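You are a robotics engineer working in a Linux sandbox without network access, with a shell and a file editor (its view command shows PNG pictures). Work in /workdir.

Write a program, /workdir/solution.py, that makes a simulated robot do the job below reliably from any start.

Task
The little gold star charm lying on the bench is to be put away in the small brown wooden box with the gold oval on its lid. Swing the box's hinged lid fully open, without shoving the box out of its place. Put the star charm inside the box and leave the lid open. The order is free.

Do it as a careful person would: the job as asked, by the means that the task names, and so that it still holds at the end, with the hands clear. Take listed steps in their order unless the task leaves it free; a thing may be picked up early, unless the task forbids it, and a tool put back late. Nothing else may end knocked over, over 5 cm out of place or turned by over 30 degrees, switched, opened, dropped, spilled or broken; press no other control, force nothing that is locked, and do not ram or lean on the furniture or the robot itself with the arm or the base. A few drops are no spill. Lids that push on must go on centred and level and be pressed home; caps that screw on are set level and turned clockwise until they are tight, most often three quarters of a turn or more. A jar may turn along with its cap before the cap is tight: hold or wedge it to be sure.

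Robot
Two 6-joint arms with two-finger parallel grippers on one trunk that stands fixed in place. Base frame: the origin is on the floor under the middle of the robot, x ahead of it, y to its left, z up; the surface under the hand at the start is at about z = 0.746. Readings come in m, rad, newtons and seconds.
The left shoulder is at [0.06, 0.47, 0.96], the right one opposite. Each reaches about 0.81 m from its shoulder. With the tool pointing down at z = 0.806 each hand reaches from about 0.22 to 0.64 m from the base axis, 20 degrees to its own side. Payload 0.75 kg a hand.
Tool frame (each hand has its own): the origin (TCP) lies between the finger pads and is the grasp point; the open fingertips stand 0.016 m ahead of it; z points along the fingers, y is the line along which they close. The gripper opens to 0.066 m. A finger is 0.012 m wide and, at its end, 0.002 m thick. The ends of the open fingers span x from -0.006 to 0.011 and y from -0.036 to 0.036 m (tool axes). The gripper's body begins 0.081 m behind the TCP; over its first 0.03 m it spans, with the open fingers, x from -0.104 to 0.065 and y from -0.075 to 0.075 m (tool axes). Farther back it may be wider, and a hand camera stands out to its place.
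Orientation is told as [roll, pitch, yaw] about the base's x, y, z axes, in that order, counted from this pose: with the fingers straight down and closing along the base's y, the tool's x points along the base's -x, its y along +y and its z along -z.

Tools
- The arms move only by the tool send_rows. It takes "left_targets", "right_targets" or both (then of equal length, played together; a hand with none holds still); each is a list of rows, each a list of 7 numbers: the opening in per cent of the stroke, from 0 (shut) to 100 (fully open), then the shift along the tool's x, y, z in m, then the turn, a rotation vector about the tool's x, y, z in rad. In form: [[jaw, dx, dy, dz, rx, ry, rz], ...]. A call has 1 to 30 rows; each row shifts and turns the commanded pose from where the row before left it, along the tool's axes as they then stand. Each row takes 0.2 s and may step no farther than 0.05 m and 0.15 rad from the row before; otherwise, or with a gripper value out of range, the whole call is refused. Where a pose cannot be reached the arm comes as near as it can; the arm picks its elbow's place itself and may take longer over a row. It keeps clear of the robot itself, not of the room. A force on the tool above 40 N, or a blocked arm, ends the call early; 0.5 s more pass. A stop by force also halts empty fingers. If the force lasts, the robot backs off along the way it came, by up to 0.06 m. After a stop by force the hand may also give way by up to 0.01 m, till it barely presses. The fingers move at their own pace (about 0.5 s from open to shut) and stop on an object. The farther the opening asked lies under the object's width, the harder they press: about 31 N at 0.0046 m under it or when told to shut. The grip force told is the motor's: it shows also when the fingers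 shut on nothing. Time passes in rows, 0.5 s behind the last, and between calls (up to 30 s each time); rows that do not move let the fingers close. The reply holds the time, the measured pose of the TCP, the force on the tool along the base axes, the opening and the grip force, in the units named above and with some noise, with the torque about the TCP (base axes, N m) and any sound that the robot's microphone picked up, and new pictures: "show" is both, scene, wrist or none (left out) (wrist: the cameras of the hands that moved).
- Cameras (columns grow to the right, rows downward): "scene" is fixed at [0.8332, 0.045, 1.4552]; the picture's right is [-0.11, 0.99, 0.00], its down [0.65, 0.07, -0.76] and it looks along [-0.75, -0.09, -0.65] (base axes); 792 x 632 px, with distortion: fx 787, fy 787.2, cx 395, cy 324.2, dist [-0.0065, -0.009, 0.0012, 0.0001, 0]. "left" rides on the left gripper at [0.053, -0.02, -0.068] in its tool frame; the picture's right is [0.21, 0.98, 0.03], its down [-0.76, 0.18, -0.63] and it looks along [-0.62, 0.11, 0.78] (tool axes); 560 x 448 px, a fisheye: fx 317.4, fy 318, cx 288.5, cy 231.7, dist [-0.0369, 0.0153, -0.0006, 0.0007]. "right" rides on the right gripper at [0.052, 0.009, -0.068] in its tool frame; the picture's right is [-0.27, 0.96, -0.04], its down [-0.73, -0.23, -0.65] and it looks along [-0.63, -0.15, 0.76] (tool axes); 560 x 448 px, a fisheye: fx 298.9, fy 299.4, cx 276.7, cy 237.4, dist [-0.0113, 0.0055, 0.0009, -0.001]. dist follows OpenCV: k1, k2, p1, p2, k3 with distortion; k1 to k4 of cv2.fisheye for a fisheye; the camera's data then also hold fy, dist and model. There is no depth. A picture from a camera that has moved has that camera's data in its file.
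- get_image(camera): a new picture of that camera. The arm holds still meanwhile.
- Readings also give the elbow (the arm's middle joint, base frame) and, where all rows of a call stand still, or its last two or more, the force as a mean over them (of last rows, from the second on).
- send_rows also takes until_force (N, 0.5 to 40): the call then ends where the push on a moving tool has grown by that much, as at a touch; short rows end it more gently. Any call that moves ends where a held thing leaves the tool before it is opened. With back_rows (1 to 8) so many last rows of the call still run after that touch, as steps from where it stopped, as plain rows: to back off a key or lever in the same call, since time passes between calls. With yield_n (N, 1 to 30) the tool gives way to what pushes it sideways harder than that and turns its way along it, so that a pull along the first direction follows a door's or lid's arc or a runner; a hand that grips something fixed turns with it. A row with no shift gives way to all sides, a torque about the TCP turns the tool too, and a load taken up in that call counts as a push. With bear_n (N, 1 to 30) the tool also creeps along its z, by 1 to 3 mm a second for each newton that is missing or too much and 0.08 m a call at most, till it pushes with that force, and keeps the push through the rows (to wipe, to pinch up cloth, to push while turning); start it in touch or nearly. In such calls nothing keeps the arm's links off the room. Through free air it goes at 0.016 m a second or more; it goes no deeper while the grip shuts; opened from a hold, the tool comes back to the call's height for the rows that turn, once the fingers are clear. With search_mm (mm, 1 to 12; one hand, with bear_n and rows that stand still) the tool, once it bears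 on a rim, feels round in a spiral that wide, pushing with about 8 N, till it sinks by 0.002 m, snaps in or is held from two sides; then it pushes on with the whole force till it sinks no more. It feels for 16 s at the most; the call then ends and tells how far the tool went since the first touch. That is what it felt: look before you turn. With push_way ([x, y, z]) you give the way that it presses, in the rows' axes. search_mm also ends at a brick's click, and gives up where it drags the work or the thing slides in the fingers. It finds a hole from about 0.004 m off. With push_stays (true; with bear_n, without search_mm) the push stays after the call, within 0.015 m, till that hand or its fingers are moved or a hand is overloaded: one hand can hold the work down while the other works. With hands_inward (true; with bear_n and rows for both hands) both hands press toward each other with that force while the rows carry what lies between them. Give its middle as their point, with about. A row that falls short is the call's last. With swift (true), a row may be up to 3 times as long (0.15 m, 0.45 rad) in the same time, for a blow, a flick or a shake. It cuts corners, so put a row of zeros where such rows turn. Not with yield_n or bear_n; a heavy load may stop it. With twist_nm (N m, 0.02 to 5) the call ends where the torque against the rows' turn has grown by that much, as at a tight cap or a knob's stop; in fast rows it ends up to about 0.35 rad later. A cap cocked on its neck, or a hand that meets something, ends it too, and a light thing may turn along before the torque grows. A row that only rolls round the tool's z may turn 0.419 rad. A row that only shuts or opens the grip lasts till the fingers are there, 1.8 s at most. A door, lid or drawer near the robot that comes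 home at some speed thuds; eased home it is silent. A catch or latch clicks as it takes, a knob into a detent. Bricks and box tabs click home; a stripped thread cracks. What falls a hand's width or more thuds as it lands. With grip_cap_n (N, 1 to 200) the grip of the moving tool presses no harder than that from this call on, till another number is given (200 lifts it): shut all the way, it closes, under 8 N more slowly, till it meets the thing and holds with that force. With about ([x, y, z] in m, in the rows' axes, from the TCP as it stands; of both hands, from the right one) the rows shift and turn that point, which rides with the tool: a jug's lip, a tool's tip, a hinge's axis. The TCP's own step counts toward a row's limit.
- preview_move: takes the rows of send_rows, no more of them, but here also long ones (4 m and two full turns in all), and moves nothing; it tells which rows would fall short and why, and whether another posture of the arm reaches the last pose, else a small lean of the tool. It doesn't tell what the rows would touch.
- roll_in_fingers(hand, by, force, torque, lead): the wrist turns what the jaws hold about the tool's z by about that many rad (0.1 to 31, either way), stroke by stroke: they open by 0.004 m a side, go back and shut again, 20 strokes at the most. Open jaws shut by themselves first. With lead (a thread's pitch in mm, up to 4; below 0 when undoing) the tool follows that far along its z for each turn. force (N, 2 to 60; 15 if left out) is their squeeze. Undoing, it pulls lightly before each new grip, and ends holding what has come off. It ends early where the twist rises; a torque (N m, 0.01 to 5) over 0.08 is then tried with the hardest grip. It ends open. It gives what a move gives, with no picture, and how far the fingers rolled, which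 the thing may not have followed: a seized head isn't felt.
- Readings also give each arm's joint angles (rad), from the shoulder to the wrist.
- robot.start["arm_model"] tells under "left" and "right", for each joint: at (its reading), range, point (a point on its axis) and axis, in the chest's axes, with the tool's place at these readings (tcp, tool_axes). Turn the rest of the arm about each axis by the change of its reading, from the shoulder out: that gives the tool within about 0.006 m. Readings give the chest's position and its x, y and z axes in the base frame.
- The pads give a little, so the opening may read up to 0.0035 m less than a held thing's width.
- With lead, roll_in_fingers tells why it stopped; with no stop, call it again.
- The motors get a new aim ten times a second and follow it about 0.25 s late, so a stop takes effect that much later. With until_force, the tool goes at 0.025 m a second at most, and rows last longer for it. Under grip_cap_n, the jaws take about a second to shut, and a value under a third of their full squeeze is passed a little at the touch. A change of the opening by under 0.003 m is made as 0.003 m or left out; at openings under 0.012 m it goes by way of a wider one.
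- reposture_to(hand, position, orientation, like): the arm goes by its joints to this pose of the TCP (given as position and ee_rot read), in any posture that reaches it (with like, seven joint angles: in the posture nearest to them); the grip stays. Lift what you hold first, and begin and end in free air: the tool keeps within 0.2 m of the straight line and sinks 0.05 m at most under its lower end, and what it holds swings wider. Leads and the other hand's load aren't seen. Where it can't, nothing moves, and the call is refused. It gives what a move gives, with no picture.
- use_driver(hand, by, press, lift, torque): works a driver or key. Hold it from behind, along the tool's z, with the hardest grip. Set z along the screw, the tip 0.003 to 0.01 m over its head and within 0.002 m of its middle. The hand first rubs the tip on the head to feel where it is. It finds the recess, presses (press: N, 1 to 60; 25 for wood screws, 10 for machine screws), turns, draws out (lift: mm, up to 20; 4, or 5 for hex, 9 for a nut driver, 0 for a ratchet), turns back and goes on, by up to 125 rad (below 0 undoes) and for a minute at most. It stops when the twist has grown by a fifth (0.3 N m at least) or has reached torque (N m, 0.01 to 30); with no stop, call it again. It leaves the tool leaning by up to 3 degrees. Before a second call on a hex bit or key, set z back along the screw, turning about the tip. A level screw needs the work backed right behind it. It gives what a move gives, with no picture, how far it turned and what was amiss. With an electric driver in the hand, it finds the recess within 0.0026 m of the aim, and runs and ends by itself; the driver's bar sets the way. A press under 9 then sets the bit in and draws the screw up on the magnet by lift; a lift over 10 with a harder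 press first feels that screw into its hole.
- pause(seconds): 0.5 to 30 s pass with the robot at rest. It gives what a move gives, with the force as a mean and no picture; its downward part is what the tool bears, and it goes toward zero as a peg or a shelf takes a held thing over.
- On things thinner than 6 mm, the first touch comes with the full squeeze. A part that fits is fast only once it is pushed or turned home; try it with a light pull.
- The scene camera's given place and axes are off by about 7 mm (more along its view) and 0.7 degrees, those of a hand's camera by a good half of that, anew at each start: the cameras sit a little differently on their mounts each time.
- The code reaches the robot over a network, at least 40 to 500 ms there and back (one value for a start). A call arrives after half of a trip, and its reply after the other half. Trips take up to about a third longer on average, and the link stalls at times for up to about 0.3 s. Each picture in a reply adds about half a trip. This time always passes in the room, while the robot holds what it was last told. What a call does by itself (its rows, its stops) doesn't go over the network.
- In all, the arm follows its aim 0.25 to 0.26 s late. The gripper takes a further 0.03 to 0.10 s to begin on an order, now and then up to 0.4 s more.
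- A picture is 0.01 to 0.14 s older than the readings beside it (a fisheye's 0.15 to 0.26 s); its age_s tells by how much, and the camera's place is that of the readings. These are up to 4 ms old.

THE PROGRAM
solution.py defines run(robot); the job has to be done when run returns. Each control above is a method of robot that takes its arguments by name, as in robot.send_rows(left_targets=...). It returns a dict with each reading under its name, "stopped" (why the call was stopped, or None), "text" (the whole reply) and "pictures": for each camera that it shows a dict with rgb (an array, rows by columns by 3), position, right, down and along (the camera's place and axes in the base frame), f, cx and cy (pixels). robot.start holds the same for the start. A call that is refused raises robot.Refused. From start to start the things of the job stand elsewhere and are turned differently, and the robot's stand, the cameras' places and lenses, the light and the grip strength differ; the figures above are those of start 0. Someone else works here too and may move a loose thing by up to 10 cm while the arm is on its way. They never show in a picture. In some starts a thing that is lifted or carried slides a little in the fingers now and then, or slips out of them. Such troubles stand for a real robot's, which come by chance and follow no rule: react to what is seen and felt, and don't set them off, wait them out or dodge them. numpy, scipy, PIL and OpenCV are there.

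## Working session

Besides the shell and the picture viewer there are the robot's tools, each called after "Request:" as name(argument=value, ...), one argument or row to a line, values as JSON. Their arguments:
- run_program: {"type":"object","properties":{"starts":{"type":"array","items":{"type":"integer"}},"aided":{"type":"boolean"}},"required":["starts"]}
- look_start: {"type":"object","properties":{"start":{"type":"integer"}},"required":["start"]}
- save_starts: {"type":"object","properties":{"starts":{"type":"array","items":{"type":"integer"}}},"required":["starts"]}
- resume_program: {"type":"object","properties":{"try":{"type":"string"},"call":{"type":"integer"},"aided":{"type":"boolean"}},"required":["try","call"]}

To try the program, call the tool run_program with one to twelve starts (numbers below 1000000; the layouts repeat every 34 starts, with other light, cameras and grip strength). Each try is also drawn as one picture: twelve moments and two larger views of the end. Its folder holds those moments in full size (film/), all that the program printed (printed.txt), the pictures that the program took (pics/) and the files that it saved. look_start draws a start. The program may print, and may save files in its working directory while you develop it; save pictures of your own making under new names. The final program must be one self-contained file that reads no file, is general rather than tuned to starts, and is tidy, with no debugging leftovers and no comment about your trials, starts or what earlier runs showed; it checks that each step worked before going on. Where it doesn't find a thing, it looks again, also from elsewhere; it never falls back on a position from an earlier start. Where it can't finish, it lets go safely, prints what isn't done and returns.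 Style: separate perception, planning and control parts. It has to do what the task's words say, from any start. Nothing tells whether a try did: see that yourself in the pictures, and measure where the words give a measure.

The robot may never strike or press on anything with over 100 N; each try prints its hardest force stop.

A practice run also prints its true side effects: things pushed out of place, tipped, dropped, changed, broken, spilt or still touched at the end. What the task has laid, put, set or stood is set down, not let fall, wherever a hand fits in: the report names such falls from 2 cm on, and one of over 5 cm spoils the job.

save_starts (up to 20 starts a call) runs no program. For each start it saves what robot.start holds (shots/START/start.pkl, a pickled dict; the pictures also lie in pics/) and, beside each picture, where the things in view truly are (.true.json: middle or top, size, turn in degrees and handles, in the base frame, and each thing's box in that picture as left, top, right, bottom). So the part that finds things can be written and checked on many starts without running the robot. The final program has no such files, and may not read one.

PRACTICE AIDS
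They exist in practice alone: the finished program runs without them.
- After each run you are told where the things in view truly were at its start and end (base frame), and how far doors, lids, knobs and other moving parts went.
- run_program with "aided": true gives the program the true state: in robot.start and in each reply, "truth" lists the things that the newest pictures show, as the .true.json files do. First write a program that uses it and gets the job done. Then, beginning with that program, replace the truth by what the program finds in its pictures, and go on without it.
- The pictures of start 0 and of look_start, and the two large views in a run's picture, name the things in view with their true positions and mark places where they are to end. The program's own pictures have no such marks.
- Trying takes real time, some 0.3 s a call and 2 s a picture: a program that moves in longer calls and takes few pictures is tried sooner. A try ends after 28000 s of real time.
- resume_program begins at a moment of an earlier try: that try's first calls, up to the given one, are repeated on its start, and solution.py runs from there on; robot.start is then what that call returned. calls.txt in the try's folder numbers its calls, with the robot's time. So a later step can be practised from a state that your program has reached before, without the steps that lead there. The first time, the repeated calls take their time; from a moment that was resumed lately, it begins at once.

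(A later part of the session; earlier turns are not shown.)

```bash
cd /workdir && cut -c1-230 runs/061_start421/out.txt | tail -60; cat src/22_starplan.py
```

```text
5 r travel<travel<view_from_above at [398.3 -59.8 915.5] miss [-0.5  0.6 -0.1] w 65.9 F [-14. -16.  -2.]  lid 6.8 box [0.387, -0.029, 0.78] 52.0 t0 star [0.265, -0.168, 0.752] t0
   sight 6 right 0.92 [ 1.6 13.8 11.3] [ 0.7 -0.7  2.2] lid 7.1 box [391.7 -35.2 743.8] -38.6  lid 6.8 box [0.387, -0.029, 0.78] 52.0 t0 star [0.265, -0.168, 0.752] t0
   k lid_would_bar 6 False 
   k plan_stroke 6 Stroke(hand='right', camera_side=-1, slant=0.15, lean=np.float64(0.325), begin=np.float64(0.1245706356707329), end=np.float64(0.9349499438325312)) 
7 r travel<travel<home_in at [437.2 -76.6 854.6] miss [ 1.3  0.6 -0.9] w 36.0 F [3. 3. 6.]  lid 6.8 box [0.387, -0.029, 0.78] 52.0 t0 star [0.265, -0.168, 0.752] t0
8 r limber<home_in<swing_lid at [434.9 -67.  866. ] miss [-0.2  0.2 -4.4] w 36.0 F [ 2.  1. -8.]  lid 6.8 box [0.387, -0.029, 0.78] 52.0 t0 star [0.265, -0.168, 0.752] t0
9 r limber<home_in<swing_lid at [442.6 -71.5 873.3] miss [1.1 0.4 3.2] w 36.0 F [-5. -3. -6.]  lid 6.8 box [0.387, -0.029, 0.78] 52.0 t0 star [0.265, -0.168, 0.752] t0
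10 r limber<home_in<swing_lid at [438.9 -76.  855.9] miss [-0.7 -1.2 -1.4] w 36.0 F [4. 3. 5.]  lid 6.8 box [0.387, -0.029, 0.78] 52.0 t0 star [0.265, -0.168, 0.752] t0
11 r limber<home_in<swing_lid at [438.  -77.4 852.4] miss [ 0.8 -0.7 -2.2] w 36.0 F [20. 16. -2.]  lid 6.8 box [0.387, -0.029, 0.78] 52.0 t0 star [0.265, -0.168, 0.752] t0
   sight 12 right 0.87 [-0.7  0.4 -0.2] [ 0.1 -0.   0. ] lid 7.2 box [391.  -34.8 743.6] -38.7  lid 6.8 box [0.387, -0.029, 0.78] 52.0 t0 star [0.265, -0.168, 0.752] t0
13 r glide<settle<<lambda> at [431.7 -68.6 832.8] miss [0.5 0.5 0.8] w 36.0 F [5. 2. 6.]  lid 6.8 box [0.387, -0.029, 0.78] 52.0 t0 star [0.265, -0.168, 0.752] t0
   sight 14 right 0.87 [-0.2  0.1  0.3] [-0.  -0.1 -0.1] lid 7.2 box [390.6 -34.7 743.8] -38.7  lid 6.8 box [0.387, -0.029, 0.78] 52.0 t0 star [0.265, -0.168, 0.752] t0
15 r glide<swing_lid<open_lid at [428.5 -64.4 818.5] miss [ 0.1 -0.   0.4] w 36.0 F [2. 0. 5.]  lid 6.8 box [0.387, -0.029, 0.78] 52.0 t0 star [0.265, -0.168, 0.752] t0
16 r set_jaws<swing_lid<open_lid at [427.6 -64.8 815.2]  w 16.2 F [ 1. -0.  4.]  lid 6.8 box [0.387, -0.029, 0.78] 52.0 t0 star [0.265, -0.168, 0.752] t0
17 r glide<carry_lid<swing_lid at [403.7 -45.5 878.9] miss [ 2.2 -1.6  0.7] w 16.2 F [ -9. -20.  -1.]  lid 52.1 box [0.387, -0.031, 0.78] 50.0 t0 star [0.265, -0.168, 0.752] t0
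18 r set_jaws<swing_lid<open_lid at [403.7 -45.5 878.9]  w 36.0 F [-0.  0.  0.]  lid 52.1 box [0.387, -0.031, 0.78] 50.0 t0 star [0.265, -0.168, 0.752] t0
19 r glide<swing_lid<open_lid at [385.5 -37.6 913.6] miss [-0.4  0.5 -0.4] w 36.0 F [ 0. -2. -9.]  lid 52.1 box [0.387, -0.031, 0.78] 50.0 t0 star [0.265, -0.168, 0.752] t0
   sight 20 right 0.88 [ 1.8 -1.4  1.4] [-0.1 -0.3 -0.8] lid 52.6 box [390.8 -34.6 741.3] -39.2  lid 52.1 box [0.387, -0.031, 0.78] 50.0 t0 star [0.265, -0.168, 0.752] t0
   k plan_stroke 20 Stroke(hand='right', camera_side=1, slant=0.15, lean=np.float64(0.575), begin=np.float64(0.9183205765441208), end=np.float64(1.7453292519943295)) 
22 r travel<travel<home_in at [414.1 -56.9 911.1] miss [1.  1.7 1.7] w 36.0 F [-9. -6.  2.]  lid 52.1 box [0.387, -0.031, 0.78] 50.0 t0 star [0.265, -0.168, 0.752] t0
23 r limber<home_in<swing_lid at [411.8 -50.2 929.3] miss [ 1.2 -0.9  1.6] w 36.0 F [-1. -1. -8.]  lid 52.1 box [0.387, -0.031, 0.78] 50.0 t0 star [0.265, -0.168, 0.752] t0
24 r limber<home_in<swing_lid at [416.7 -56.9 926.7] miss [ 0.2 -2.7 -0.2] w 36.0 F [-20. -15.  -3.]  lid 52.1 box [0.387, -0.031, 0.78] 50.0 t0 star [0.265, -0.168, 0.752] t0
25 r limber<home_in<swing_lid at [416.7 -55.2 914. ] miss [ 0.1  0.3 -1. ] w 36.0 F [4. 2. 6.]  lid 52.1 box [0.387, -0.031, 0.78] 50.0 t0 star [0.265, -0.168, 0.752] t0
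26 r limber<home_in<swing_lid at [412.3 -56.6 910.7] miss [-1.8  0.3 -0.4] w 36.0 F [22. 16. -1.]  lid 52.1 box [0.387, -0.031, 0.78] 50.0 t0 star [0.265, -0.168, 0.752] t0
   sight 27 right 0.89 [-5.1  0.1 -1.3] [-0.4  0.4 -1.3] lid 52.5 box [389.  -33.1 740.8] -40.1  lid 52.1 box [0.387, -0.031, 0.78] 50.0 t0 star [0.265, -0.168, 0.752] t0
28 r glide<settle<<lambda> at [402.8 -46.  888.7] miss [0.2 0.4 0.7] w 36.0 F [2. 0. 5.]  lid 52.1 box [0.387, -0.031, 0.78] 50.0 t0 star [0.265, -0.168, 0.752] t0
   sight 29 right 0.85 [-0.7 -0.3 -0.1] [-0.2  0.5 -0. ] lid 52.4 box [389.8 -33.2 741.2] -40.0  lid 52.1 box [0.387, -0.031, 0.78] 50.0 t0 star [0.265, -0.168, 0.752] t0
30 r glide<swing_lid<open_lid at [399.1 -39.3 877.6] miss [0.7 0.5 1.7] w 36.4 F [ 4. -0.  9.]  lid 52.0 box [0.387, -0.031, 0.78] 50.0 t0 star [0.265, -0.168, 0.752] t0
31 r set_jaws<swing_lid<open_lid at [398.7 -39.3 875.2]  w 16.9 F [-4. -3.  4.]  lid 50.6 box [0.386, -0.029, 0.78] 50.0 t0 star [0.265, -0.168, 0.752] t0
32 r glide<carry_lid<swing_lid at [350.8   1.  892.7] miss [-0.9  0.9 -0.1] w 16.9 F [-11. -24.  -2.]  lid 92.9 box [0.384, -0.029, 0.78] 51.0 t0 star [0.265, -0.168, 0.752] t0
   k held 33 0.85 guess 95.0 seen 93.0  lid 92.9 box [0.384, -0.029, 0.78] 51.0 t0 star [0.265, -0.168, 0.752] t0
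34 r glide<carry_lid<swing_lid at [342.4   8.3 890.6] miss [-0.8  0.9 -0.5] w 16.9 F [-10. -25.  -0.]  lid 100.0 box [0.384, -0.029, 0.78] 51.0 t0 star [0.265, -0.168, 0.752] t0
35 r set_jaws<swing_lid<open_lid at [342.4   9.2 892.1]  w 35.6 F [3. 5. 1.]  lid 99.9 box [0.382, -0.03, 0.78] 52.0 t0 star [0.265, -0.168, 0.752] t0
36 r glide<swing_lid<open_lid at [328.4  12.9 927.4] miss [-2.1  0.5 -2.7] w 36.0 F [ 0. -1. -8.]  lid 99.9 box [0.382, -0.03, 0.78] 52.0 t0 star [0.265, -0.168, 0.752] t0
   sight 37 right 0.88 [-4.9  0.5 -0.9] [-0.5  0.2  2.1] lid 99.8 box [385.8 -33.8 744.4] -38.5  lid 99.9 box [0.382, -0.03, 0.78] 52.0 t0 star [0.265, -0.168, 0.752] t0
   k locate_star 40 [ 266.  -170.   747.4] 1.31 
   k plan_grip 40 Grip(hand='right', corner=7, lean=np.float64(-0.3), opening=0.044) cpu2
41 r travel<travel<home_in at [ 290.5 -168.9  833.7] miss [0.8 2.8 2.4] w 43.9 F [1. 2. 6.]  lid 99.9 box [0.382, -0.03, 0.78] 52.0 t0 star [0.265, -0.168, 0.752] t0
42 r limber<home_in<pick_star at [ 292.2 -158.4  850.5] miss [1.8 0.3 5.1] w 43.9 F [-1. -2. -8.]  lid 99.9 box [0.382, -0.03, 0.78] 52.0 t0 star [0.265, -0.168, 0.752] t0
43 r limber<home_in<pick_star at [ 297.7 -161.8  844.2] miss [ 0.  -1.3 -2.2] w 43.9 F [-10. -11.   0.]  lid 99.9 box [0.382, -0.03, 0.78] 52.0 t0 star [0.265, -0.168, 0.752] t0
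44 r limber<home_in<pick_star at [ 292.6 -165.2  835.4] miss [-0.7 -0.9 -0.9] w 43.9 F [2. 2. 6.]  lid 99.9 box [0.382, -0.03, 0.78] 52.0 t0 star [0.265, -0.168, 0.752] t0
45 r limber<home_in<pick_star at [ 290.  -169.6  831.8] miss [-0.5 -0.6 -1.9] w 43.9 F [12. 12. -4.]  lid 99.9 box [0.382, -0.03, 0.78] 52.0 t0 star [0.265, -0.168, 0.752] t0
   k refind_star 46 [ 264.3 -170.3  747.4] d [-1.7 -0.3] -2 1.38 
47 r glide<settle<<lambda> at [ 270.2 -170.   773.4] miss [-0.2 -0.5 -0.5] w 43.9 F [4. 1. 6.]  lid 99.9 box [0.382, -0.03, 0.78] 52.0 t0 star [0.248, -0.074, 0.752] t0
   k refind_star 48 None 
   !! Setback 48 the star is not in sight
   k locate_star 51 [251.3 -74.7 747.4] 1.24 
   k plan_grip 51 None cpu3
   !! Setback 51 no hand reaches the star
   k locate_star 54 [250.7 -75.3 747.4] 1.25 
   k plan_grip 54 None cpu3
   !! Setback 54 no hand reaches the star
   k locate_star 57 [251.3 -74.7 747.4] 1.24 
   k plan_grip 57 None cpu3
   !! Setback 57 no hand reaches the star
   k locate_star 60 [250.7 -75.3 747.4] 1.25 
   k plan_grip 60 None cpu3
   !! Setback 60 no hand reaches the star
62 r travel<travel<park at [ 368.3 -439.1 1039.9] miss [-1.7  0.8 -0.1] w 43.9 F [ 1.  1. -9.]  lid 99.9 box [0.382, -0.03, 0.78] 52.0 t0 star [0.248, -0.074, 0.752] t0
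cpu 27.2
# ---- the star

STAR_OPENINGS = (0.044, 0.034)
STAR_WIDTH = 0.0245
STAR_HOVER, BOX_HOVER = 0.09, 0.062
LOW_CARRY, HIGH_CARRY = 0.025, 0.1  # over bare bench, and over whatever may stand on it


def way_up(pose, bench_z):
    """Back along the fingers and on up, till the fingertips are clear of the things on the bench."""
    lack = max(0.0, bench_z + HIGH_CARRY - pose.origin[2])
    clear = backed_off(pose, 0.8 * lack)
    return [clear, clear.shifted((pose.origin[2] + lack - clear.origin[2]) * UP)]


def plan_carry(model, start, goal, obstacles, pictures):
    """Poses that lead to the goal and keep the held star low: from higher up it would bounce far if it slipped.

    The first obstacle is the bench. None if there is no way.
    """
    bench_z = obstacles[0].high[2]
    up, down = way_up(start, bench_z), way_up(goal, bench_z)[::-1]
    route = plan_route(model, up[-1], down[0], STAR_WIDTH, obstacles)
    if route is None:
        return None
    stops = [start, *up, *map(model.pose_at, route), *down, goal]
    poses = [pose for a, b in zip(stops, stops[1:]) for pose in between(a, b, 0.02)]
    footprint = plane_grid([-0.024] * 2, [0.024] * 2, 0.0, 0.006).reshape(-1, 3)
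    ease = easiness(model, start, goal, STAR_WIDTH, obstacles[1:])

    def is_free(pose):
        points = np.vstack([pose.origin + footprint, pose.to_world(model.hand_points(STAR_OPENINGS[0]))]) - 0.015 * UP
        exposed = points[:, 2] < max(bench_z + HIGH_CARRY, pose.origin[2])
        exposed &= np.linalg.norm(points - start.origin, axis=1) > 0.025  # where the pictures still show the star
        return (model.leeway(model.joints_for(pose)).min() > 0.12 and ease(pose) > 0.7
                and (pose.origin[2] > bench_z + HIGH_CARRY or unproven(pictures, points[exposed]) < 0.03))

    def lowest(pose):
        z = pose.origin[2]
        levels = np.arange(bench_z + LOW_CARRY, z, 0.012)[::-1]
        return min(itertools.takewhile(lambda low: is_free(pose.shifted((low - z) * UP)), levels), default=z)

    heights = minimum_filter1d(maximum_filter1d([lowest(pose) for pose in poses], 11), 9)  # no brief dips
    way = [start]
    for pose, z in zip(poses, heights):
        pose = pose.shifted(min(0.0, z - pose.origin[2]) * UP)
        if np.linalg.norm(way[-1].step_to(pose)) > 0.01:
            way.append(pose)
    return way[1:-1] + [goal]


@dataclass(frozen=True)
class Grip:
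    """One finger on a point of the star, the other in the notch across from it, both down on the bench."""
    hand: str
    corner: int  # of the star's outline, toward which the tool's y points
    lean: float  # about the line between the fingers
    opening: float

    def pose(self, star):
        yaw = star.yaw + self.corner * POINT_TO_POINT / 2
        axes = turn(yaw * UP) @ tool_axes([0, 1, 0], -UP) @ turn([0, self.lean, 0])
        lowest_edge, toward_point = 0.005 * np.tanh(2.5 * axes[2, 0]), 0.002 * (-1) ** self.corner
        return Pose(star.middle - STAR_HEIGHT / 2 * UP + axes @ [lowest_edge, toward_point, 0], axes)

    def star_in_hand(self):
        return self.pose(Star(np.zeros(3), 0.0)).inverse()

    def way_up(self, star):
        return way_up(self.pose(star), star.middle[2])

    def likeness(self, other):
        """1 for the same grip, 0 for a quite different one."""
        return max(0.0, 1 - abs(self.lean - other.lean)) * (self.hand == other.hand and self.corner == other.corner)

    def effort(self, model, star):
        strain = model.strain(self.pose(star))
        if np.isinf(strain):
            return strain
        strain = max(strain, *map(model.strain, self.way_up(star)))
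        return strain + 2.5 * self.lean ** 2 + 80 * (STAR_OPENINGS[0] - self.opening)

    def room(self, model, star, box):
        solid = [PLATFORM, *box.blocks().values(), *(Block(box.pose, *part) for part in CRANK)]
        return min(model.clearance(pose, self.opening, solid) for pose in [self.pose(star), *self.way_up(star)])

    def risk(self, model, star, box, pictures):
        """A cost for coming near the box, its crank or the platform, or where other things may stand."""
        pose = self.pose(star)
        points = pose.to_world(model.hand_points(self.opening))
        low = points[points[:, 2] < star.middle[2] + 0.1]
        in_sweep = Block(box.pose, *CRANK_SWEEP).distance(low).min() < 0.004
        doubt = 0.3 * lowness(model, pose, box) + 10 * unproven(pictures, low)
        return crowding(self.room(model, star, box) - 0.003, 0.02) + 2 * in_sweep + doubt


def best_grip(model, star, box, pictures, failed=()):
    """This hand's best grip on the star, rather unlike those that have failed, and its cost."""
    grips = [Grip(model.hand, *how) for how in itertools.product(range(10), np.linspace(-0.6, 0.9, 11), STAR_OPENINGS)]
    return cheapest(grips, lambda grip: grip.effort(model, star) + sum(map(grip.likeness, failed)) ** 2,
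                    lambda grip: grip.risk(model, star, box, pictures))


def plan_grip(models, star, box, pictures, failed, relay_cost):
    """The best grip on the star, counting what it then takes to get it into the box."""
    direct = {hand: plan_release(model, box.opened, None)[1] for hand, model in models.items()}
    grips = {hand: best_grip(model, star, box, pictures, failed) for hand, model in models.items()}
    hand, _ = cheapest(HANDS, lambda hand: grips[hand][1],
                       lambda hand: min(direct[hand], relay_cost + direct[other_hand(hand)]))
    return hand and grips[hand][0]


def lid_would_bar(models, star, box, pictures):
    """Whether the star will be far harder to take once the lid is open."""
    now, later = (min(best_grip(model, star, state, pictures)[1] for model in models.values())
                  for state in (box, box.opened))
    return later > now + 3


def plan_relay(models, grip, box, pictures):
    """Where to lay the held star for the hand that best reaches into the box."""
    giver, taker = models[grip.hand], min(models.values(), key=lambda model: plan_release(model, box, None)[1])

    def as_laid(spot):
        return min((Star(spot, yaw) for yaw in np.arange(12) * np.pi / 6),
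                   key=lambda star: grip.effort(giver, star) + crowding(room(grip.pose(star)), 0.05))

    def room(pose):
        return min(o.distance(pose.to_world(giver.bulk[::7])).min() for o in obstacles_with(box)[1:]) - 0.01

    def rough_cost(star):
        outward = unit(level(star.middle - taker.shoulder))
        taking = min(taker.strain(Pose(star.middle, tool_axes(-outward, lean * outward - UP))) + 2.5 * lean ** 2
                     for lean in (0, 0.3, 0.6))
        around = star.middle + np.vstack([star_outline(), 3 * star_outline()])
        return grip.effort(giver, star) + taking + 15 * unproven(pictures, around)

    def risks(star):
        risk = grip.risk(giver, star, box, pictures)
        return risk if np.isinf(risk) else risk + 0.5 * best_grip(taker, star, box, pictures)[1]

    spots = plane_grid([0.25, -0.21], [0.425, 0.21], box.pose.origin[2] + STAR_HEIGHT / 2, 0.035).reshape(-1, 3)
    return cheapest(map(as_laid, spots), rough_cost, risks)[0]


def inner_obstacles(box):
    """The walls, the figure and the lid, in the box's frame."""
    low, high = BODY
    walls = [Block(WORLD, *corners) for gap in np.diag(high - low - WALL)[:2]
             for corners in ((low, high - gap), (low + gap, high))]
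    blocks = Box(WORLD, box.angle).blocks()
    return walls + [Block(WORLD, *FIGURE), blocks["lid"], blocks["tab"]]


def plan_release(model, box, held):
    """The hand's pose, in the box's frame, that brings the star nearest to the floor beside the figure, and its cost.

    The jaws stand across the box and lean away from the lid. held is the star's pose in the hand, if known.
    """
    obstacles = inner_obstacles(box)
    star = (held or WORLD).to_world(np.vstack([star_outline() + side * STAR_HEIGHT / 2 * UP for side in (-1, 1)]))
    hand = model.hand_points(STAR_WIDTH + 0.003)
    points = np.vstack([hand[hand[:, 2] > -0.135], *(star - back * UP for back in np.linspace(0, 0.036, 5))])
    margins = 0.015 * np.linalg.norm(points, axis=1)
    spots = np.array(list(itertools.product(np.linspace(-0.018, -0.003, 4), (0.029, 0.033, 0.036),
                                            FLOOR + np.linspace(0.008, 0.017, 4))))
    best_spots = {}

    def pose_of(option, spot):
        end, forward, sideways, roll = option
        return Pose(spot * [1, end, 1], tool_axes(heading(roll), [-forward, sideways, -1]))

    def effort(option):
        pose = box.pose @ pose_of(option, spots.mean(0))
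        return max(model.strain(pose), model.strain(backed_off(pose, BOX_HOVER)))

    def tightness(option):
        placed = pose_of(option, np.zeros(3)).to_world(points) + spots[:, None] * [1, option[0], 1]
        near = np.min([obstacle.distance(placed.mean(0)) for obstacle in obstacles], axis=0) < 0.02
        clearances = np.min([(o.distance(placed[:, near]) - margins[near]).min(1) for o in obstacles], axis=0)
        gaps = placed[..., 2].min(1) - FLOOR
        costs = [crowding(clearance, 0.007) + max(130 * gap, -600 * gap) for clearance, gap in zip(clearances, gaps)]
        best_spots[option] = spots[np.argmin(costs)]
        return min(costs) + cramping(model, box.pose @ pose_of(option, best_spots[option]), STAR_WIDTH, box)

    rolls = [side * np.pi / 2 + more for side in (-1, 1) for more in np.linspace(-0.5, 0.5, 5)]
    options = itertools.product((-1, 1), (0.22, 0.32, 0.42, 0.52), np.linspace(-0.6, 0.6, 9), rolls)
    best, cost = cheapest(options, effort, tightness)
    return best and pose_of(best, best_spots[best]), cost
```

View /workdir/runs/061_start421/film.png

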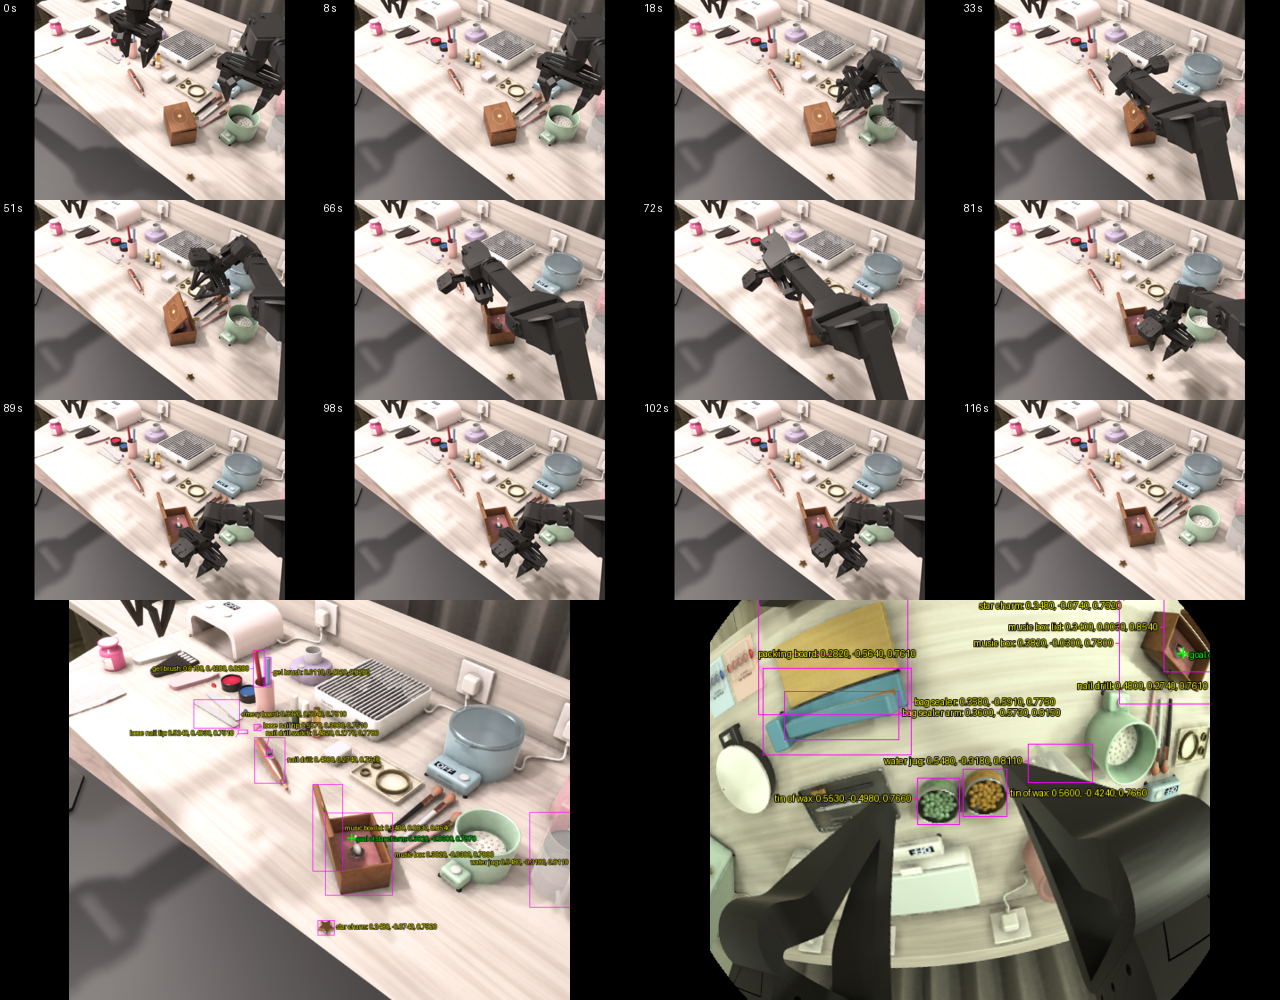

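```bash
cd /workdir && cat src/20_kin.py; sed -n 1,140p src/21_plan.py; cat dev/p5.py
```

```text
# ================================================================== planning
# A hand's pose is that of its fingertips: the tool's axes, set midway between the fingers' ends.

TIP_IN_TOOL = Pose(FINGERTIP, np.eye(3))
STROKE = 0.066
FORCE_LIMIT = 40  # the reading at which the robot ends a move
STRETCHED = 0.8  # the elbow's bend below which mere friction reads like a large force
SHOULDER_STOP = 1.41  # the upper arm's greatest lean
HAND_PARTS = [([-0.038, -0.077, -0.125], [0.038, 0.077, -0.079]),  # the fingers' rail
              ([-0.107, -0.023, -0.145], [-0.030, 0.023, -0.084]),  # the housing on its back
              ([-0.035, -0.035, -0.230], [0.035, 0.035, -0.125])]   # the wrist
LINK_RADIUS = 0.04


def tool_axes(camera_side, pointing):
    """Tool axes whose z points this way and whose x, the camera's side, is nearest to that way."""
    z = unit(pointing)
    y = unit(np.cross(z, camera_side))
    return np.column_stack([np.cross(y, z), y, z])


def backed_off(pose, distance):
    return pose.shifted(-distance * pose.axes[:, 2])


def between(a, b, step=0.02, angle_step=0.1):
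    """Poses along the straight way from a to b, without a."""
    way = a.step_to(b)
    count = int(max(np.linalg.norm(way[:3]) / step, np.linalg.norm(way[3:]) / angle_step)) + 1
    return [a.nudged(way * k / count) for k in range(1, count + 1)]


def skin(low, high, spacing=0.02):
    """Points on the faces of a cuboid."""
    grid = np.array(list(itertools.product(*(np.linspace(a, b, int((b - a) / spacing) + 2)
                                             for a, b in zip(low, high)))))
    return grid[(np.isclose(grid, low) | np.isclose(grid, high)).any(1)]


class ArmModel:
    """An arm's kinematics and shape, and how far each joint truly stands from where it is read.

    Joints: the waist's heading, the upper arm's lean, the elbow's bend, the wrist's roll, pitch and roll.
    """

    def __init__(self, start, hand, camera):
        told = start["arm_model"][hand]
        shoulder, elbow, wrist = np.array(told["point"])[[1, 3, 5]]
        self.hand = hand
        self.shoulder = np.array(start["chest position"]) + shoulder
        self.upper, self.fore = np.linalg.norm(elbow - shoulder), np.linalg.norm(wrist - elbow)
        self.wrist_to_tip = FINGERTIP + UP * np.linalg.norm(told["tcp"] - wrist)
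        self.most_pitch, self.most_roll = np.array(told["range"])[5:, 1]
        self.zeros = np.zeros(6)
        self.eye = camera - FINGERTIP
        self.parts = HAND_PARTS + [([0.03, camera[1] - 0.018, -0.11], camera + [0.015, 0.018, 0.013])]
        self.bulk = np.vstack([skin(*part) for part in self.parts]) - FINGERTIP
        self.finger = np.vstack([finger_section(0, 1, back) for back in np.arange(0, 0.096, 0.005)]) - FINGERTIP

    def elbow(self, joints):
        return self.shoulder + self.upper * (np.sin(joints[1]) * heading(joints[0]) + np.cos(joints[1]) * UP)

    def forward(self, joints):
        forearm = Rotation.from_euler("ZY", [joints[0], joints[1] + joints[2]]).as_matrix()
        axes = forearm @ Rotation.from_euler("ZYZ", joints[3:]).as_matrix()
        return Pose(self.elbow(joints) + self.fore * forearm[:, 2] + axes @ self.wrist_to_tip, axes)

    def inverse(self, pose):
        """Beyond reach, the elbow's bend comes out as zero."""
        x, y, z = pose.to_world(-self.wrist_to_tip) - self.shoulder
        a, b = self.upper, self.fore
        bend = np.arccos(np.clip((x * x + y * y + z * z - a * a - b * b) / (2 * a * b), -1, 1))
        lean = np.arctan2(np.hypot(x, y), z) - np.arctan2(b * np.sin(bend), a + b * np.cos(bend))
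        waist = np.arctan2(y, x)
        wrist = Rotation.from_euler("ZY", [waist, lean + bend]).as_matrix().T @ pose.axes
        return np.array([waist, lean, bend, np.arctan2(wrist[1, 2], wrist[0, 2]),
                         np.arccos(np.clip(wrist[2, 2], -1, 1)), np.arctan2(wrist[2, 1], -wrist[2, 0])])

    def pose_at(self, joints):
        """The true pose at these readings of the joints."""
        return self.forward(joints + self.zeros)

    def joints_for(self, pose):
        return self.inverse(pose) - self.zeros

    def slopes(self, joints):
        """How the hand shifts (rows 0 to 2) and turns (rows 3 to 5) with each joint."""
        here = self.pose_at(joints)
        return np.column_stack([here.step_to(self.pose_at(joints + step)) for step in 1e-4 * np.eye(6)]) / 1e-4

    def leeway(self, joints):
        """How far (rad) the arm is from being stretched, from a straight wrist and from its stops."""
        _, lean, bend, twist, pitch, roll = joints
        return np.array([bend - 0.15, 2.6 - bend, 4 * (SHOULDER_STOP - lean), 1.9 - abs(twist), pitch - 0.15,
                         self.most_pitch - pitch, self.most_roll - abs(roll)])

    def strain(self, pose):
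        """A cost that grows as the leeway shrinks; inf where too little is left for corrections."""
        leeway = self.leeway(self.joints_for(pose))
        if leeway.min() < 0.17:
            return np.inf
        return float(((0.25 / leeway) ** 2).sum() + 20 * max(0, 0.7 - leeway[0]) ** 2)

    def hand_points(self, width):
        finger = self.finger + [0, width / 2, 0]
        return np.vstack([finger, finger * [1, -1, 1], self.bulk])

    def clearances(self, pose, width, obstacles):
        """The arm's room from each obstacle, less what a point is uncertain by so far from the fingertips."""
        local = self.hand_points(width)
        links = np.linspace(pose.to_world(-self.wrist_to_tip), self.elbow(self.inverse(pose)), 12)
        points = np.vstack([pose.to_world(local), links])
        margins = np.r_[0.09 * (np.linalg.norm(local[:, [0, 2]], axis=1) - 0.035),
                        np.full(len(links), LINK_RADIUS + 0.02)]
        return np.array([(obstacle.distance(points) - margins).min() for obstacle in obstacles])

    def clearance(self, pose, width, obstacles):
        return float(self.clearances(pose, width, obstacles).min())

    def blocks(self, pose, width):
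        """The arm as an obstacle to the other one."""
        tool = pose @ TIP_IN_TOOL.inverse()
        blocks = [Block(tool, *map(np.array, part)) for part in self.parts]
        for back in (0.0, 0.032, 0.064):
            corners = np.vstack([finger_section(width, side, back + k) for side in (-1, 1) for k in (0, 0.032)])
            blocks.append(Block(tool, corners.min(0), corners.max(0)))
        elbow = self.elbow(self.inverse(pose))
        for end in (self.shoulder, pose.to_world(-self.wrist_to_tip)):
            frame = Pose(elbow, tool_axes(UP + level(elbow - end), end - elbow))
            blocks.append(Block(frame, np.full(3, -LINK_RADIUS), LINK_RADIUS + UP * np.linalg.norm(end - elbow)))
        return blocks


# ---- what is in the way

UNSEEN_BENCH = Block(WORLD, np.array([0.15, -2, 0]), np.array([2, 2, BENCH_Z + 0.16]))
CRANK_SWEEP = np.array([0.04, -0.024, 0.006]), np.array([0.078, 0.024, 0.04])
CRANK = [(np.array([0.04, -0.005, 0.024]), np.array([0.059, 0.022, 0.035])),  # its axle and arm, and its knob
         (np.array([0.052, 0.011, 0.018]), np.array([0.078, 0.024, 0.036]))]


def surroundings(box):
    bench = Block(WORLD, np.array([0.15, -2, 0]), np.array([2, 2, box.pose.origin[2]]))
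    return [bench, PLATFORM]


def obstacles_with(box):
    if box is None:
        return [UNSEEN_BENCH, PLATFORM]
    blocks = box.blocks()
    return surroundings(box) + [blocks["body"], blocks["lid"], Block(box.pose, *CRANK_SWEEP)]


def crowding(clearance, wanted):
    return np.inf if clearance < 0 else 3 * max(0.0, 1 - clearance / wanted) ** 2


def lowness(model, pose, box):
    """A cost for a hand that hangs low over the bench's back, where other things stand."""
    x, _, z = (pose.to_world(model.bulk) - box.pose.origin[2] * UP).T
    return 3 * (np.clip((x - 0.38) / 0.08, 0, 1) * np.clip((0.15 - z) / 0.06, 0, None) ** 2).max()


def cramping(model, pose, width, box):
    return lowness(model, pose, box) + crowding(model.clearance(pose, width, surroundings(box)), 0.02)


def cheapest(options, rough_cost, extra_cost):
    """The option whose two costs add up least, and that sum; the extra one is slow to work out."""
    best, least = None, np.inf
    for cost, option in sorted(((rough_cost(o), o) for o in options), key=lambda pair: pair[0]):
        if cost >= least:
            break
        cost += extra_cost(option)
        if cost < least:
            best, least = option, cost
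    return best, least


def leaning_axes(leans, headings=12, rolls=8):
    """Tool axes that point down with these leans, all around and rolled every way."""
    for lean in leans:
        for way, roll in itertools.product(range(headings if lean else 1), range(rolls)):
            yield (turn(lean * heading(2 * np.pi * way / headings))
                   @ tool_axes(heading(2 * np.pi * roll / rolls), -UP))


def lean_of(pose):
    return float(np.arccos(np.clip(-pose.axes[2, 2], -1, 1)))


# ---- ways through the air

DETOURS = np.array([[0, -1, 0, 0, 0.3, 0], [0, -1.3, 0.9, 0, 0.3, 0]])  # of the joints: upward, and up and inward


def rest_pose(model):
    side = np.sign(model.shoulder[1])
    return Pose(np.array([0.37, 0.44 * side, BENCH_Z + 0.29]), tool_axes([-1, 0, 0], -UP))


def plan_view(model, target, distance, side, obstacles):
    """A pose whose fingers point at the target from this far, so that the camera sees it from about this side."""
    poses = (backed_off(Pose(target, axes), distance) for axes in leaning_axes((0, 0.2, 0.4, 0.6, 0.8)))

    def effort(pose):
        slant = np.linalg.norm(unit(pose.to_world(model.eye) - target) - unit(side))
        return model.strain(pose) + 1.5 * lean_of(pose) ** 2 + 5 * slant ** 2 + 0.3 * pose.axes[0, 0]

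    return cheapest(poses, effort, lambda pose: crowding(model.clearance(pose, STROKE, obstacles) - 0.01, 0.03))[0]


def plan_front_view(models, box):
    """A hand and its pose from which the camera looks into the seam under the lid's front edge."""
    poses = [Pose(box.tab - axes @ [-aside, 0, ahead], axes) for axes in leaning_axes((0, 0.2, 0.4, 0.6), rolls=12)
             for aside, ahead in ((0.0, 0.05), (0.04, 0.04))]

    def effort(option):
        model, pose = models[option[0]], option[1]
        facing = unit(pose.to_world(model.eye) - box.tab) @ box.front
        return model.strain(pose) + lean_of(pose) ** 2 + 150 * (facing - 0.63) ** 2

    def tightness(option):
        model, pose = models[option[0]], option[1]
        return lowness(model, pose, box) + crowding(model.clearance(pose, STROKE, obstacles_with(box)) - 0.005, 0.025)

    return cheapest(itertools.product(models, poses), effort, tightness)[0]


def easiness(model, start, goal, width, obstacles):
    """A rating for poses on the way: 1 with the room wanted, 0 with the least that will do."""
    ends = np.array([start.origin, goal.origin])
    at_ends = np.array([model.clearances(pose, width, obstacles) for pose in (start, goal)]) - 0.003

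    def ease(pose):
        """A tight end excuses only the way near it."""
        wanted = (at_ends + 0.15 * np.linalg.norm(ends - pose.origin, axis=1)[:, None]).min(0).clip(None, 0.035)
        return 1 + ((model.clearances(pose, width, obstacles) - wanted) / np.maximum(0.6 * wanted, 0.002)).min()

    return ease


def plan_route(model, start, goal, width, obstacles):
    """Joint angles that lead from one pose to another, arching around what is in the way; None if none do."""
    a, b = model.joints_for(start), model.joints_for(goal)
    share = np.linspace(0, 1, int(np.abs(b - a).max() / 0.08) + 10)[1:, None]
    ease = easiness(model, start, goal, width, obstacles)
    best, most = None, 0.0
    for size, detour in [(0, 0), *itertools.product((0.08, 0.16, 0.28, 0.42), DETOURS)]:
        way = a + share * (b - a) + size * np.sqrt(np.abs(np.sin(np.pi * share))) * detour
        if size and min(model.leeway(joints).min() for joints in way) < 0:
            continue
        least = min(ease(model.pose_at(joints)) for joints in np.vstack([way, (way + np.vstack([a, way[:-1]])) / 2]))
        if least >= 1:
            return way
        if least > most:
            best, most = way, least
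    return best


# ---- the lid

PINCH = np.array([0.0915, 0.0, 0.002])  # in the lid's frame
TAB_OPENING = 0.036
APPROACH = 0.04
WALL_TOUCH = np.array([0.037, 0.06, 0.045])  # in the box's frame
MOST_TWIST = 0.17
STRADDLE_LEANS = (-0.25, -0.15, -0.07, 0.0, 0.12, 0.22)
HOLDING_FORCE = 25


@dataclass(frozen=True)
class Stroke:
from util import *
import lib_old
from multiprocessing import Pool
def state(s):
    st=load(s);T={}
    for f in glob.glob(f'shots/{s}/**/*.true.json',recursive=True):
        j=json.load(open(f));j=j['things'] if isinstance(j,dict) else j
        T.update({x['name']:x for x in j})
    M={h:ArmModel(st,h,mount(st,h)[0].origin) for h in HANDS}
    return st,T,M
def one(s):
    st,T,M=state(s);box=tbox(T);p0=Picture(st['pictures']['scene']);p=aligned_with(p0,box);c=np.array(T['star charm']['centre'])
    s0,star=star_on_bench(p0,box),star_on_bench(p,box)
    if star is None: return f'{s} star hidden'
    t=time.time();cs=[min(best_grip(m,star,b,[p])[1] for m in M.values()) for b in (box,box.opened)];t=time.time()-t
    g=plan_grip(M,star,box,[p],[],6.)
    if g is None: return f"{s} NO GRIP {star.middle*1e3} {star.score:.2f} true {c*1e3} box {box.pose.origin*1e3} {np.degrees(box.yaw):.0f} {cs}"
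    held=g.star_in_hand()
    rel=[plan_release(M[h],box.opened,held if h==g.hand else None) for h in HANDS];old=[lib_old.plan_release(M[h],box.opened,held if h==g.hand else None)[1] for h in HANDS]
    out=f"{s} err {1e3*np.linalg.norm((s0.middle-c)[:2]):.0f}>{1e3*np.linalg.norm((star.middle-c)[:2]):.0f} grip {g.hand[0]} {cs[0]:.1f}/{cs[1]:.1f} t{t:.0f} rel {rel[0][1]:.1f} {rel[1][1]:.1f} old {old[0]:.1f} {old[1]:.1f}"
    if cs[1]>cs[0]+3: r=plan_relay(M,g,box.opened,[p]);out+=f' RELAY {r and r.middle}'
    return out
if __name__=='__main__':
  with Pool(4) as P: print('\n'.join(P.map(one,range(34))))
```

```bash
cd /workdir && cat src/30_arm.py; cat src/00_head.py
```

```text
# =================================================================== control

# Per joint: how far the aim leads it on average, and how much more or less when it moves up or down.
OFFSET = np.array([0.0, -0.0065, -0.0005, 0.0, 0.0, 0.0])
PLAY = np.array([0.003, 0.0175, 0.0075, 0.004, 0.004, 0.0035])
STIFFNESS = np.array([200, 225, 300, 65, 80, 15])
SWAY = np.array([0.008, 0.012, 0.026, 0.02, 0.02, 0.02])
STRAIGHT = 0.43  # the elbow's reading below which the arm is about straight
REST_POSTURE = [0.1, -0.15, 0.0, 1.75, 0.0, 1.55, 0.1]  # either arm's readings in its rest pose
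TOOL_DOWN = np.diag([-1.0, 1.0, -1.0])  # the tool's axes from which its orientation is counted
AIM_NOISE = np.array([0.0005] * 3 + [0.0045] * 3)  # of the pose that the motors are told


class Setback(Exception):
    """A step has not worked."""


class Impasse(Setback):
    """A step has failed in a way that trying again is unlikely to mend."""


class NoWay(Setback):
    """A hand cannot get to its goal without coming too near to something."""


class Friction:
    """A Kalman filter over the joints' offset and play, which change as the arm moves."""

    def __init__(self):
        self.state = np.r_[OFFSET, PLAY]
        self.covariance = self.doubt = np.diag(np.r_[0.4 * PLAY, 0.25 * PLAY] ** 2)

    def lead(self, way):
        return self.state[:6] + way * self.state[6:]

    def learn(self, way, lead, distance, noise):
        self.covariance = self.covariance + min(1.0, distance / 1.5) * (self.doubt - self.covariance)
        moved = way != 0
        slopes = np.hstack([np.eye(6), np.diag(way)])[moved]
        noise = (noise + np.diag(0.06 * PLAY) ** 2)[np.ix_(moved, moved)]
        gain = self.covariance @ slopes.T @ np.linalg.inv(slopes @ self.covariance @ slopes.T + noise)
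        self.state = self.state + gain @ (lead - self.lead(way))[moved]
        self.covariance = self.covariance - gain @ slopes @ self.covariance


class Arm:
    """Moves one soft arm accurately, by leading each joint by what its friction takes."""

    def __init__(self, robot, hand, arms):
        self.robot, self.hand, self.arms = robot, hand, arms
        self.width = self.opening = robot.start[hand + "_width"]
        picture = Picture(robot.start["pictures"][hand])
        picture = picture.seen_from(self._tool(robot.start).inverse() @ picture.pose)
        self.camera, _ = fit_camera_mount(picture, self.width)
        self.model = ArmModel(robot.start, hand, self.camera.origin)
        self.aim = self.joints = self.model.inverse(self._tool(robot.start) @ TIP_IN_TOOL)
        self.elbow = robot.start[hand + "_joint angles"][3]
        self.friction = Friction()

    @property
    def pose(self):
        return self.model.pose_at(self.joints)

    def blocks(self):
        return self.model.blocks(self.pose, self.width)

    def _tool(self, reply):
        axes = Rotation.from_euler("xyz", reply[self.hand + "_ee_rot"]).as_matrix() @ TOOL_DOWN
        return Pose(np.array(reply[self.hand + "_position"]), axes)

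    def read(self, reply):
        """Take in a reply; False if the robot has given up this hand's aim."""
        self.joints = self.model.inverse(self._tool(reply) @ TIP_IN_TOOL)
        self.width, self.load = reply[self.hand + "_width"], np.array(reply[self.hand + "_force"])
        self.torque = np.array(reply[self.hand + "_wrist_torque"])
        self.elbow = reply[self.hand + "_joint angles"][3]
        self.stop = reply["stopped"] or ""
        kept = not self.stop and f"{self.hand} hand out of reach" not in reply["text"]
        if not kept:
            self.aim = self.joints
        return kept

    def _share(self, reply):
        """Let both arms read a reply; False if this one's aim has been given up."""
        return {hand: arm.read(reply) for hand, arm in self.arms.items()}[self.hand]

    def _rows(self, aims):
        """The rows that lead the joints through these aims and let them come to rest, call by call."""
        tools = [self.model.forward(aim) @ TIP_IN_TOOL.inverse() for aim in [self.aim, *aims, aims[-1]]]
        tools = tools[:1] + [pose for a, b in zip(tools, tools[1:]) for pose in between(a, b, 0.049, 0.149)]
        steps = [a.inverse() @ b for a, b in zip(tools, tools[1:])]
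        jaw = min(100.0, 100 * self.opening / STROKE)
        rows = [np.r_[jaw, step.origin, rotvec_of(step.axes)].tolist() for step in steps]
        return [{self.hand + "_targets": rows[first:first + 30]} for first in range(0, len(rows), 30)]

    def _play(self, aims, **options):
        """Lead the joints through these aims; False if the robot stops short."""
        for rows in self._rows(aims):
            try:
                reply = self.robot.send_rows(**rows, **options)
            except self.robot.Refused as refusal:
                raise Setback(f"a move of the {self.hand} hand was refused: {refusal}") from refusal
            if not self._share(reply):
                if not self.stop:  # out of reach: the aim stays ahead of the joints
                    self.aim = self.joints + np.clip(aims[-1] - self.joints, *map(self.friction.lead, (-1, 1)))
                return False
        self.aim = aims[-1]
        return True

    def _send(self, aims, **options):
        """Play the aims. Go on after a stop for mere friction, in a stretched arm, or for a thing that is let go."""
        for _ in range(5):
            if self._play(aims, **options):
                return
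            mere_friction = "force" in self.stop and self.joints[2] < STRETCHED
            let_go = "left the tool" in self.stop and self.opening > 0
            if not (mere_friction or let_go):
                break
            aims = aims[np.linalg.norm(np.array(aims) - self.joints, axis=1).argmin():]
        raise Setback(f"the {self.hand} hand was stopped: {self.stop or 'out of reach'}")

    def _aim_noise(self, joints):
        """The covariance of the joints' aims."""
        root = np.linalg.solve(self.model.slopes(joints), np.diag(AIM_NOISE))
        return root @ root.T

    def follow(self, route, free=True):
        """Go through these joint angles. A free move, touching nothing, also tells the joints' friction."""
        route = np.vstack([self.joints, route])
        steps = np.diff(route, axis=0)
        ways = np.sign(np.vstack([steps[0], steps]))
        self._send(route + self.friction.lead(ways))
        noise = self._aim_noise(self.joints)
        last_stretch = (steps * np.cumprod(ways[:0:-1] == ways[-1], axis=0)[::-1]).sum(0)
        clear = free & (last_stretch ** 2 > 2 * np.diag(noise))
        self.friction.learn(ways[-1] * clear, self.aim - self.joints, np.abs(steps[:, :5]).sum(0).max(), noise)

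    def limber(self):
        """Sway a little, to learn the joints' friction in this posture."""
        sway = np.array([[1, -1, -1, 1, 1, 1], [0, 0, -2, 0, 2, 0], [-1, 1, -1, 1, 1, -1], [0] * 6]) * SWAY
        for joints in self.joints + sway:
            self.follow([joints])

    def glide(self, poses, step=0.01, free=True):
        """Go in straight lines through these poses, by this much in each row."""
        stops = [self.pose, *poses]
        route = [self.model.joints_for(pose) for a, b in zip(stops, stops[1:]) for pose in between(a, b, step, 0.06)]
        least = min(0.0, self.model.leeway(self.joints).min())
        if min(self.model.leeway(joints).min() for joints in route) < least:
            raise Setback(f"the {self.hand} hand cannot reach that far")
        self.follow(route, free)

    def settle(self, pose, tolerance=0.0013):
        for _ in range(4):
            off = self.pose.inverse() @ pose
            if np.abs(off.origin).max() < tolerance and np.linalg.norm(rotvec_of(off.axes)) < 0.03:
                return
            self.glide([pose])

    def fold(self):
        """Rows could buckle a straight arm the wrong way, so it goes to its rest pose by its joints."""
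        rest = rest_pose(self.model)
        position = (rest @ TIP_IN_TOOL.inverse()).origin.tolist()
        with suppress(self.robot.Refused):
            reply = self.robot.reposture_to(hand=self.hand, position=position, orientation=[0, 0, 0], like=REST_POSTURE)
            self.aim = self.model.inverse(rest)
            self._share(reply)

    def travel(self, goal, obstacles):
        if self.elbow < STRAIGHT and UNSEEN_BENCH.distance(self.pose.origin) > 0.05:
            self.fold()
        route = plan_route(self.model, self.pose, goal, max(self.width, self.opening), obstacles)
        if route is None:
            raise NoWay(f"the {self.hand} hand finds no free way")
        self.follow(route)

    def carry(self, goal, obstacles, pictures):
        way = plan_carry(self.model, self.pose, goal, obstacles, pictures)
        if way is None:
            raise NoWay(f"the {self.hand} hand finds no free way for the star")
        self.glide(way, 0.02)

    def _wind_up(self, force, torque=(0, 0, 0)):
        """How far the aim has to lie beyond the joints for the fingertips to bear with this force and torque."""
        return np.r_[force, torque] @ self.model.slopes(self.joints) / STIFFNESS

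    def _ease_to(self, aim):
        """Go to this aim, or as far toward it as the robot allows, which keeps even the aim clear of itself."""
        for change in np.outer([1, 0.5, 0.25], aim - self.aim):
            aims = np.linspace(self.aim, self.aim + change, int(np.abs(change).max() / 0.025) + 2)[1:]
            if "fall short" not in self.robot.preview_move(**self._rows(aims)[0])["text"]:
                return self._send(aims)

    def urge(self, start, goal, force, torque):
        """Go on from about the start to the goal, bearing on the work with this force and torque."""
        joints = self.model.joints_for(goal)
        way = np.clip((joints - self.model.joints_for(start)) / 0.002, -1, 1)
        self._ease_to(joints + self.friction.lead(way) + self._wind_up(force, torque))

    def relax(self):
        self._ease_to(self.joints + self.friction.lead(0))

    def bear_down(self, force, way):
        """Press this way on what the fingertips touch, till the motors tell this downward force."""
        height = self.pose.origin[2]
        for _ in range(6):
            missing = force - self.load[2]
            if missing < 3:
                break
            self._ease_to(self.aim + self._wind_up(min(10.0, 0.7 * missing) * way))
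            if self.pose.origin[2] < height - 0.01:
                raise Setback(f"nothing bears the {self.hand} hand")

    def touch_down(self, pose):
        """Lower the fingertips, from just above this pose, till something bears them."""
        self.settle(pose.shifted(0.008 * UP))
        give = max(0.003, self.model.slopes(self.joints)[2] @ self._wind_up(4 * UP))  # more than friction explains
        for depth in np.arange(-0.002, 0.022 + give, 0.004):
            before = self.pose.origin[2]
            self.glide([pose.shifted(-depth * UP)], 0.003, free=False)
            sunk, lag = before - self.pose.origin[2], self.pose.origin[2] - pose.origin[2] + depth
            if (sunk < 0.002 and lag > give) or (self.load[2] > 17 and lag > 0.0015):
                break
        else:
            raise Setback(f"the {self.hand} hand does not feel the bench")
        touch = self.pose
        self.relax()
        if self.pose.origin[2] > touch.origin[2] + 0.001:
            self.glide([touch], 0.002, free=False)

    def set_jaws(self, opening, force=200):
        self.opening = opening
        self._send([self.aim], grip_cap_n=force)

    def look(self):
        picture = Picture(self.robot.get_image(camera=self.hand)["pictures"][self.hand])
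        picture.hidden = finger_mask(picture.seen_from(self.camera), self.width)
        return picture.seen_from(self.pose @ TIP_IN_TOOL.inverse() @ self.camera)


"""Open the wooden box's lid and put the gold star charm inside.

Perception fits models of the box, the star and the fingers to the pictures.
Planning picks the hand and the tool poses that reach and keep clear.
Control moves the soft arms there by eye and checks each step.
"""
import copy
import itertools
from collections import deque
from contextlib import contextmanager, suppress
from dataclasses import dataclass, replace

import cv2
import numpy as np
from scipy.ndimage import maximum_filter1d, minimum_filter1d
from scipy.optimize import least_squares
from scipy.spatial.transform import Rotation

UP = np.array([0.0, 0.0, 1.0])
HANDS = ("left", "right")


def other_hand(hand):
    return HANDS[1 - HANDS.index(hand)]


# ================================================================== geometry

def unit(v):
    v = np.asarray(v, float)
    return v / (np.linalg.norm(v, axis=-1, keepdims=True) + 1e-12)


def turn(rotvec):
    return Rotation.from_rotvec(rotvec).as_matrix()


def rotvec_of(matrix):
    return Rotation.from_matrix(matrix).as_rotvec()


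def heading(yaw):
    return np.array([np.cos(yaw), np.sin(yaw), 0.0])


def level(v):
    return np.asarray(v) * [1.0, 1.0, 0.0]


@dataclass(frozen=True)
class Pose:
    """A frame: its origin and its axes (the columns)."""
    origin: np.ndarray
    axes: np.ndarray

    def to_world(self, points):
        return np.asarray(points) @ self.axes.T + self.origin

    def to_local(self, points):
        return (np.asarray(points) - self.origin) @ self.axes

    def inverse(self):
        return Pose(-self.origin @ self.axes, self.axes.T)

    def shifted(self, shift):
        return Pose(self.origin + shift, self.axes)

    def nudged(self, step):
        """Shifted by step[:3] and turned about its own origin by step[3:6]."""
        return Pose(self.origin + step[:3], turn(step[3:6]) @ self.axes)

    def turned_about(self, point, rotvec):
        spin = turn(rotvec)
        return Pose(point + spin @ (self.origin - point), spin @ self.axes)

    def step_to(self, other):
        return np.r_[other.origin - self.origin, rotvec_of(other.axes @ self.axes.T)]

    def __matmul__(self, other):
        return Pose(self.to_world(other.origin), self.axes @ other.axes)


@dataclass(frozen=True)
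class Block:
    """A cuboid, given by its lowest and highest corner in a frame."""
    pose: Pose
    low: np.ndarray
    high: np.ndarray

    def corners(self):
        return self.pose.to_world(list(itertools.product(*zip(self.low, self.high))))

    def distance(self, points):
        """How far the points lie outside; below zero inside."""
        local = self.pose.to_local(points)
        beyond = np.maximum(self.low - local, local - self.high)
        return np.linalg.norm(np.maximum(beyond, 0), axis=-1) + np.minimum(beyond.max(-1), 0)

    def entry(self, eye, points):
        """Where the lines from the eye (0) through the points (1) enter; inf if they miss."""
        start = self.pose.to_local(eye)
        way = self.pose.to_local(points) - start + 1e-12
        a, b = (self.low - start) / way, (self.high - start) / way
        near, far = np.minimum(a, b).max(-1), np.maximum(a, b).min(-1)
        return np.where((near < far) & (far > 0), near, np.inf)
```

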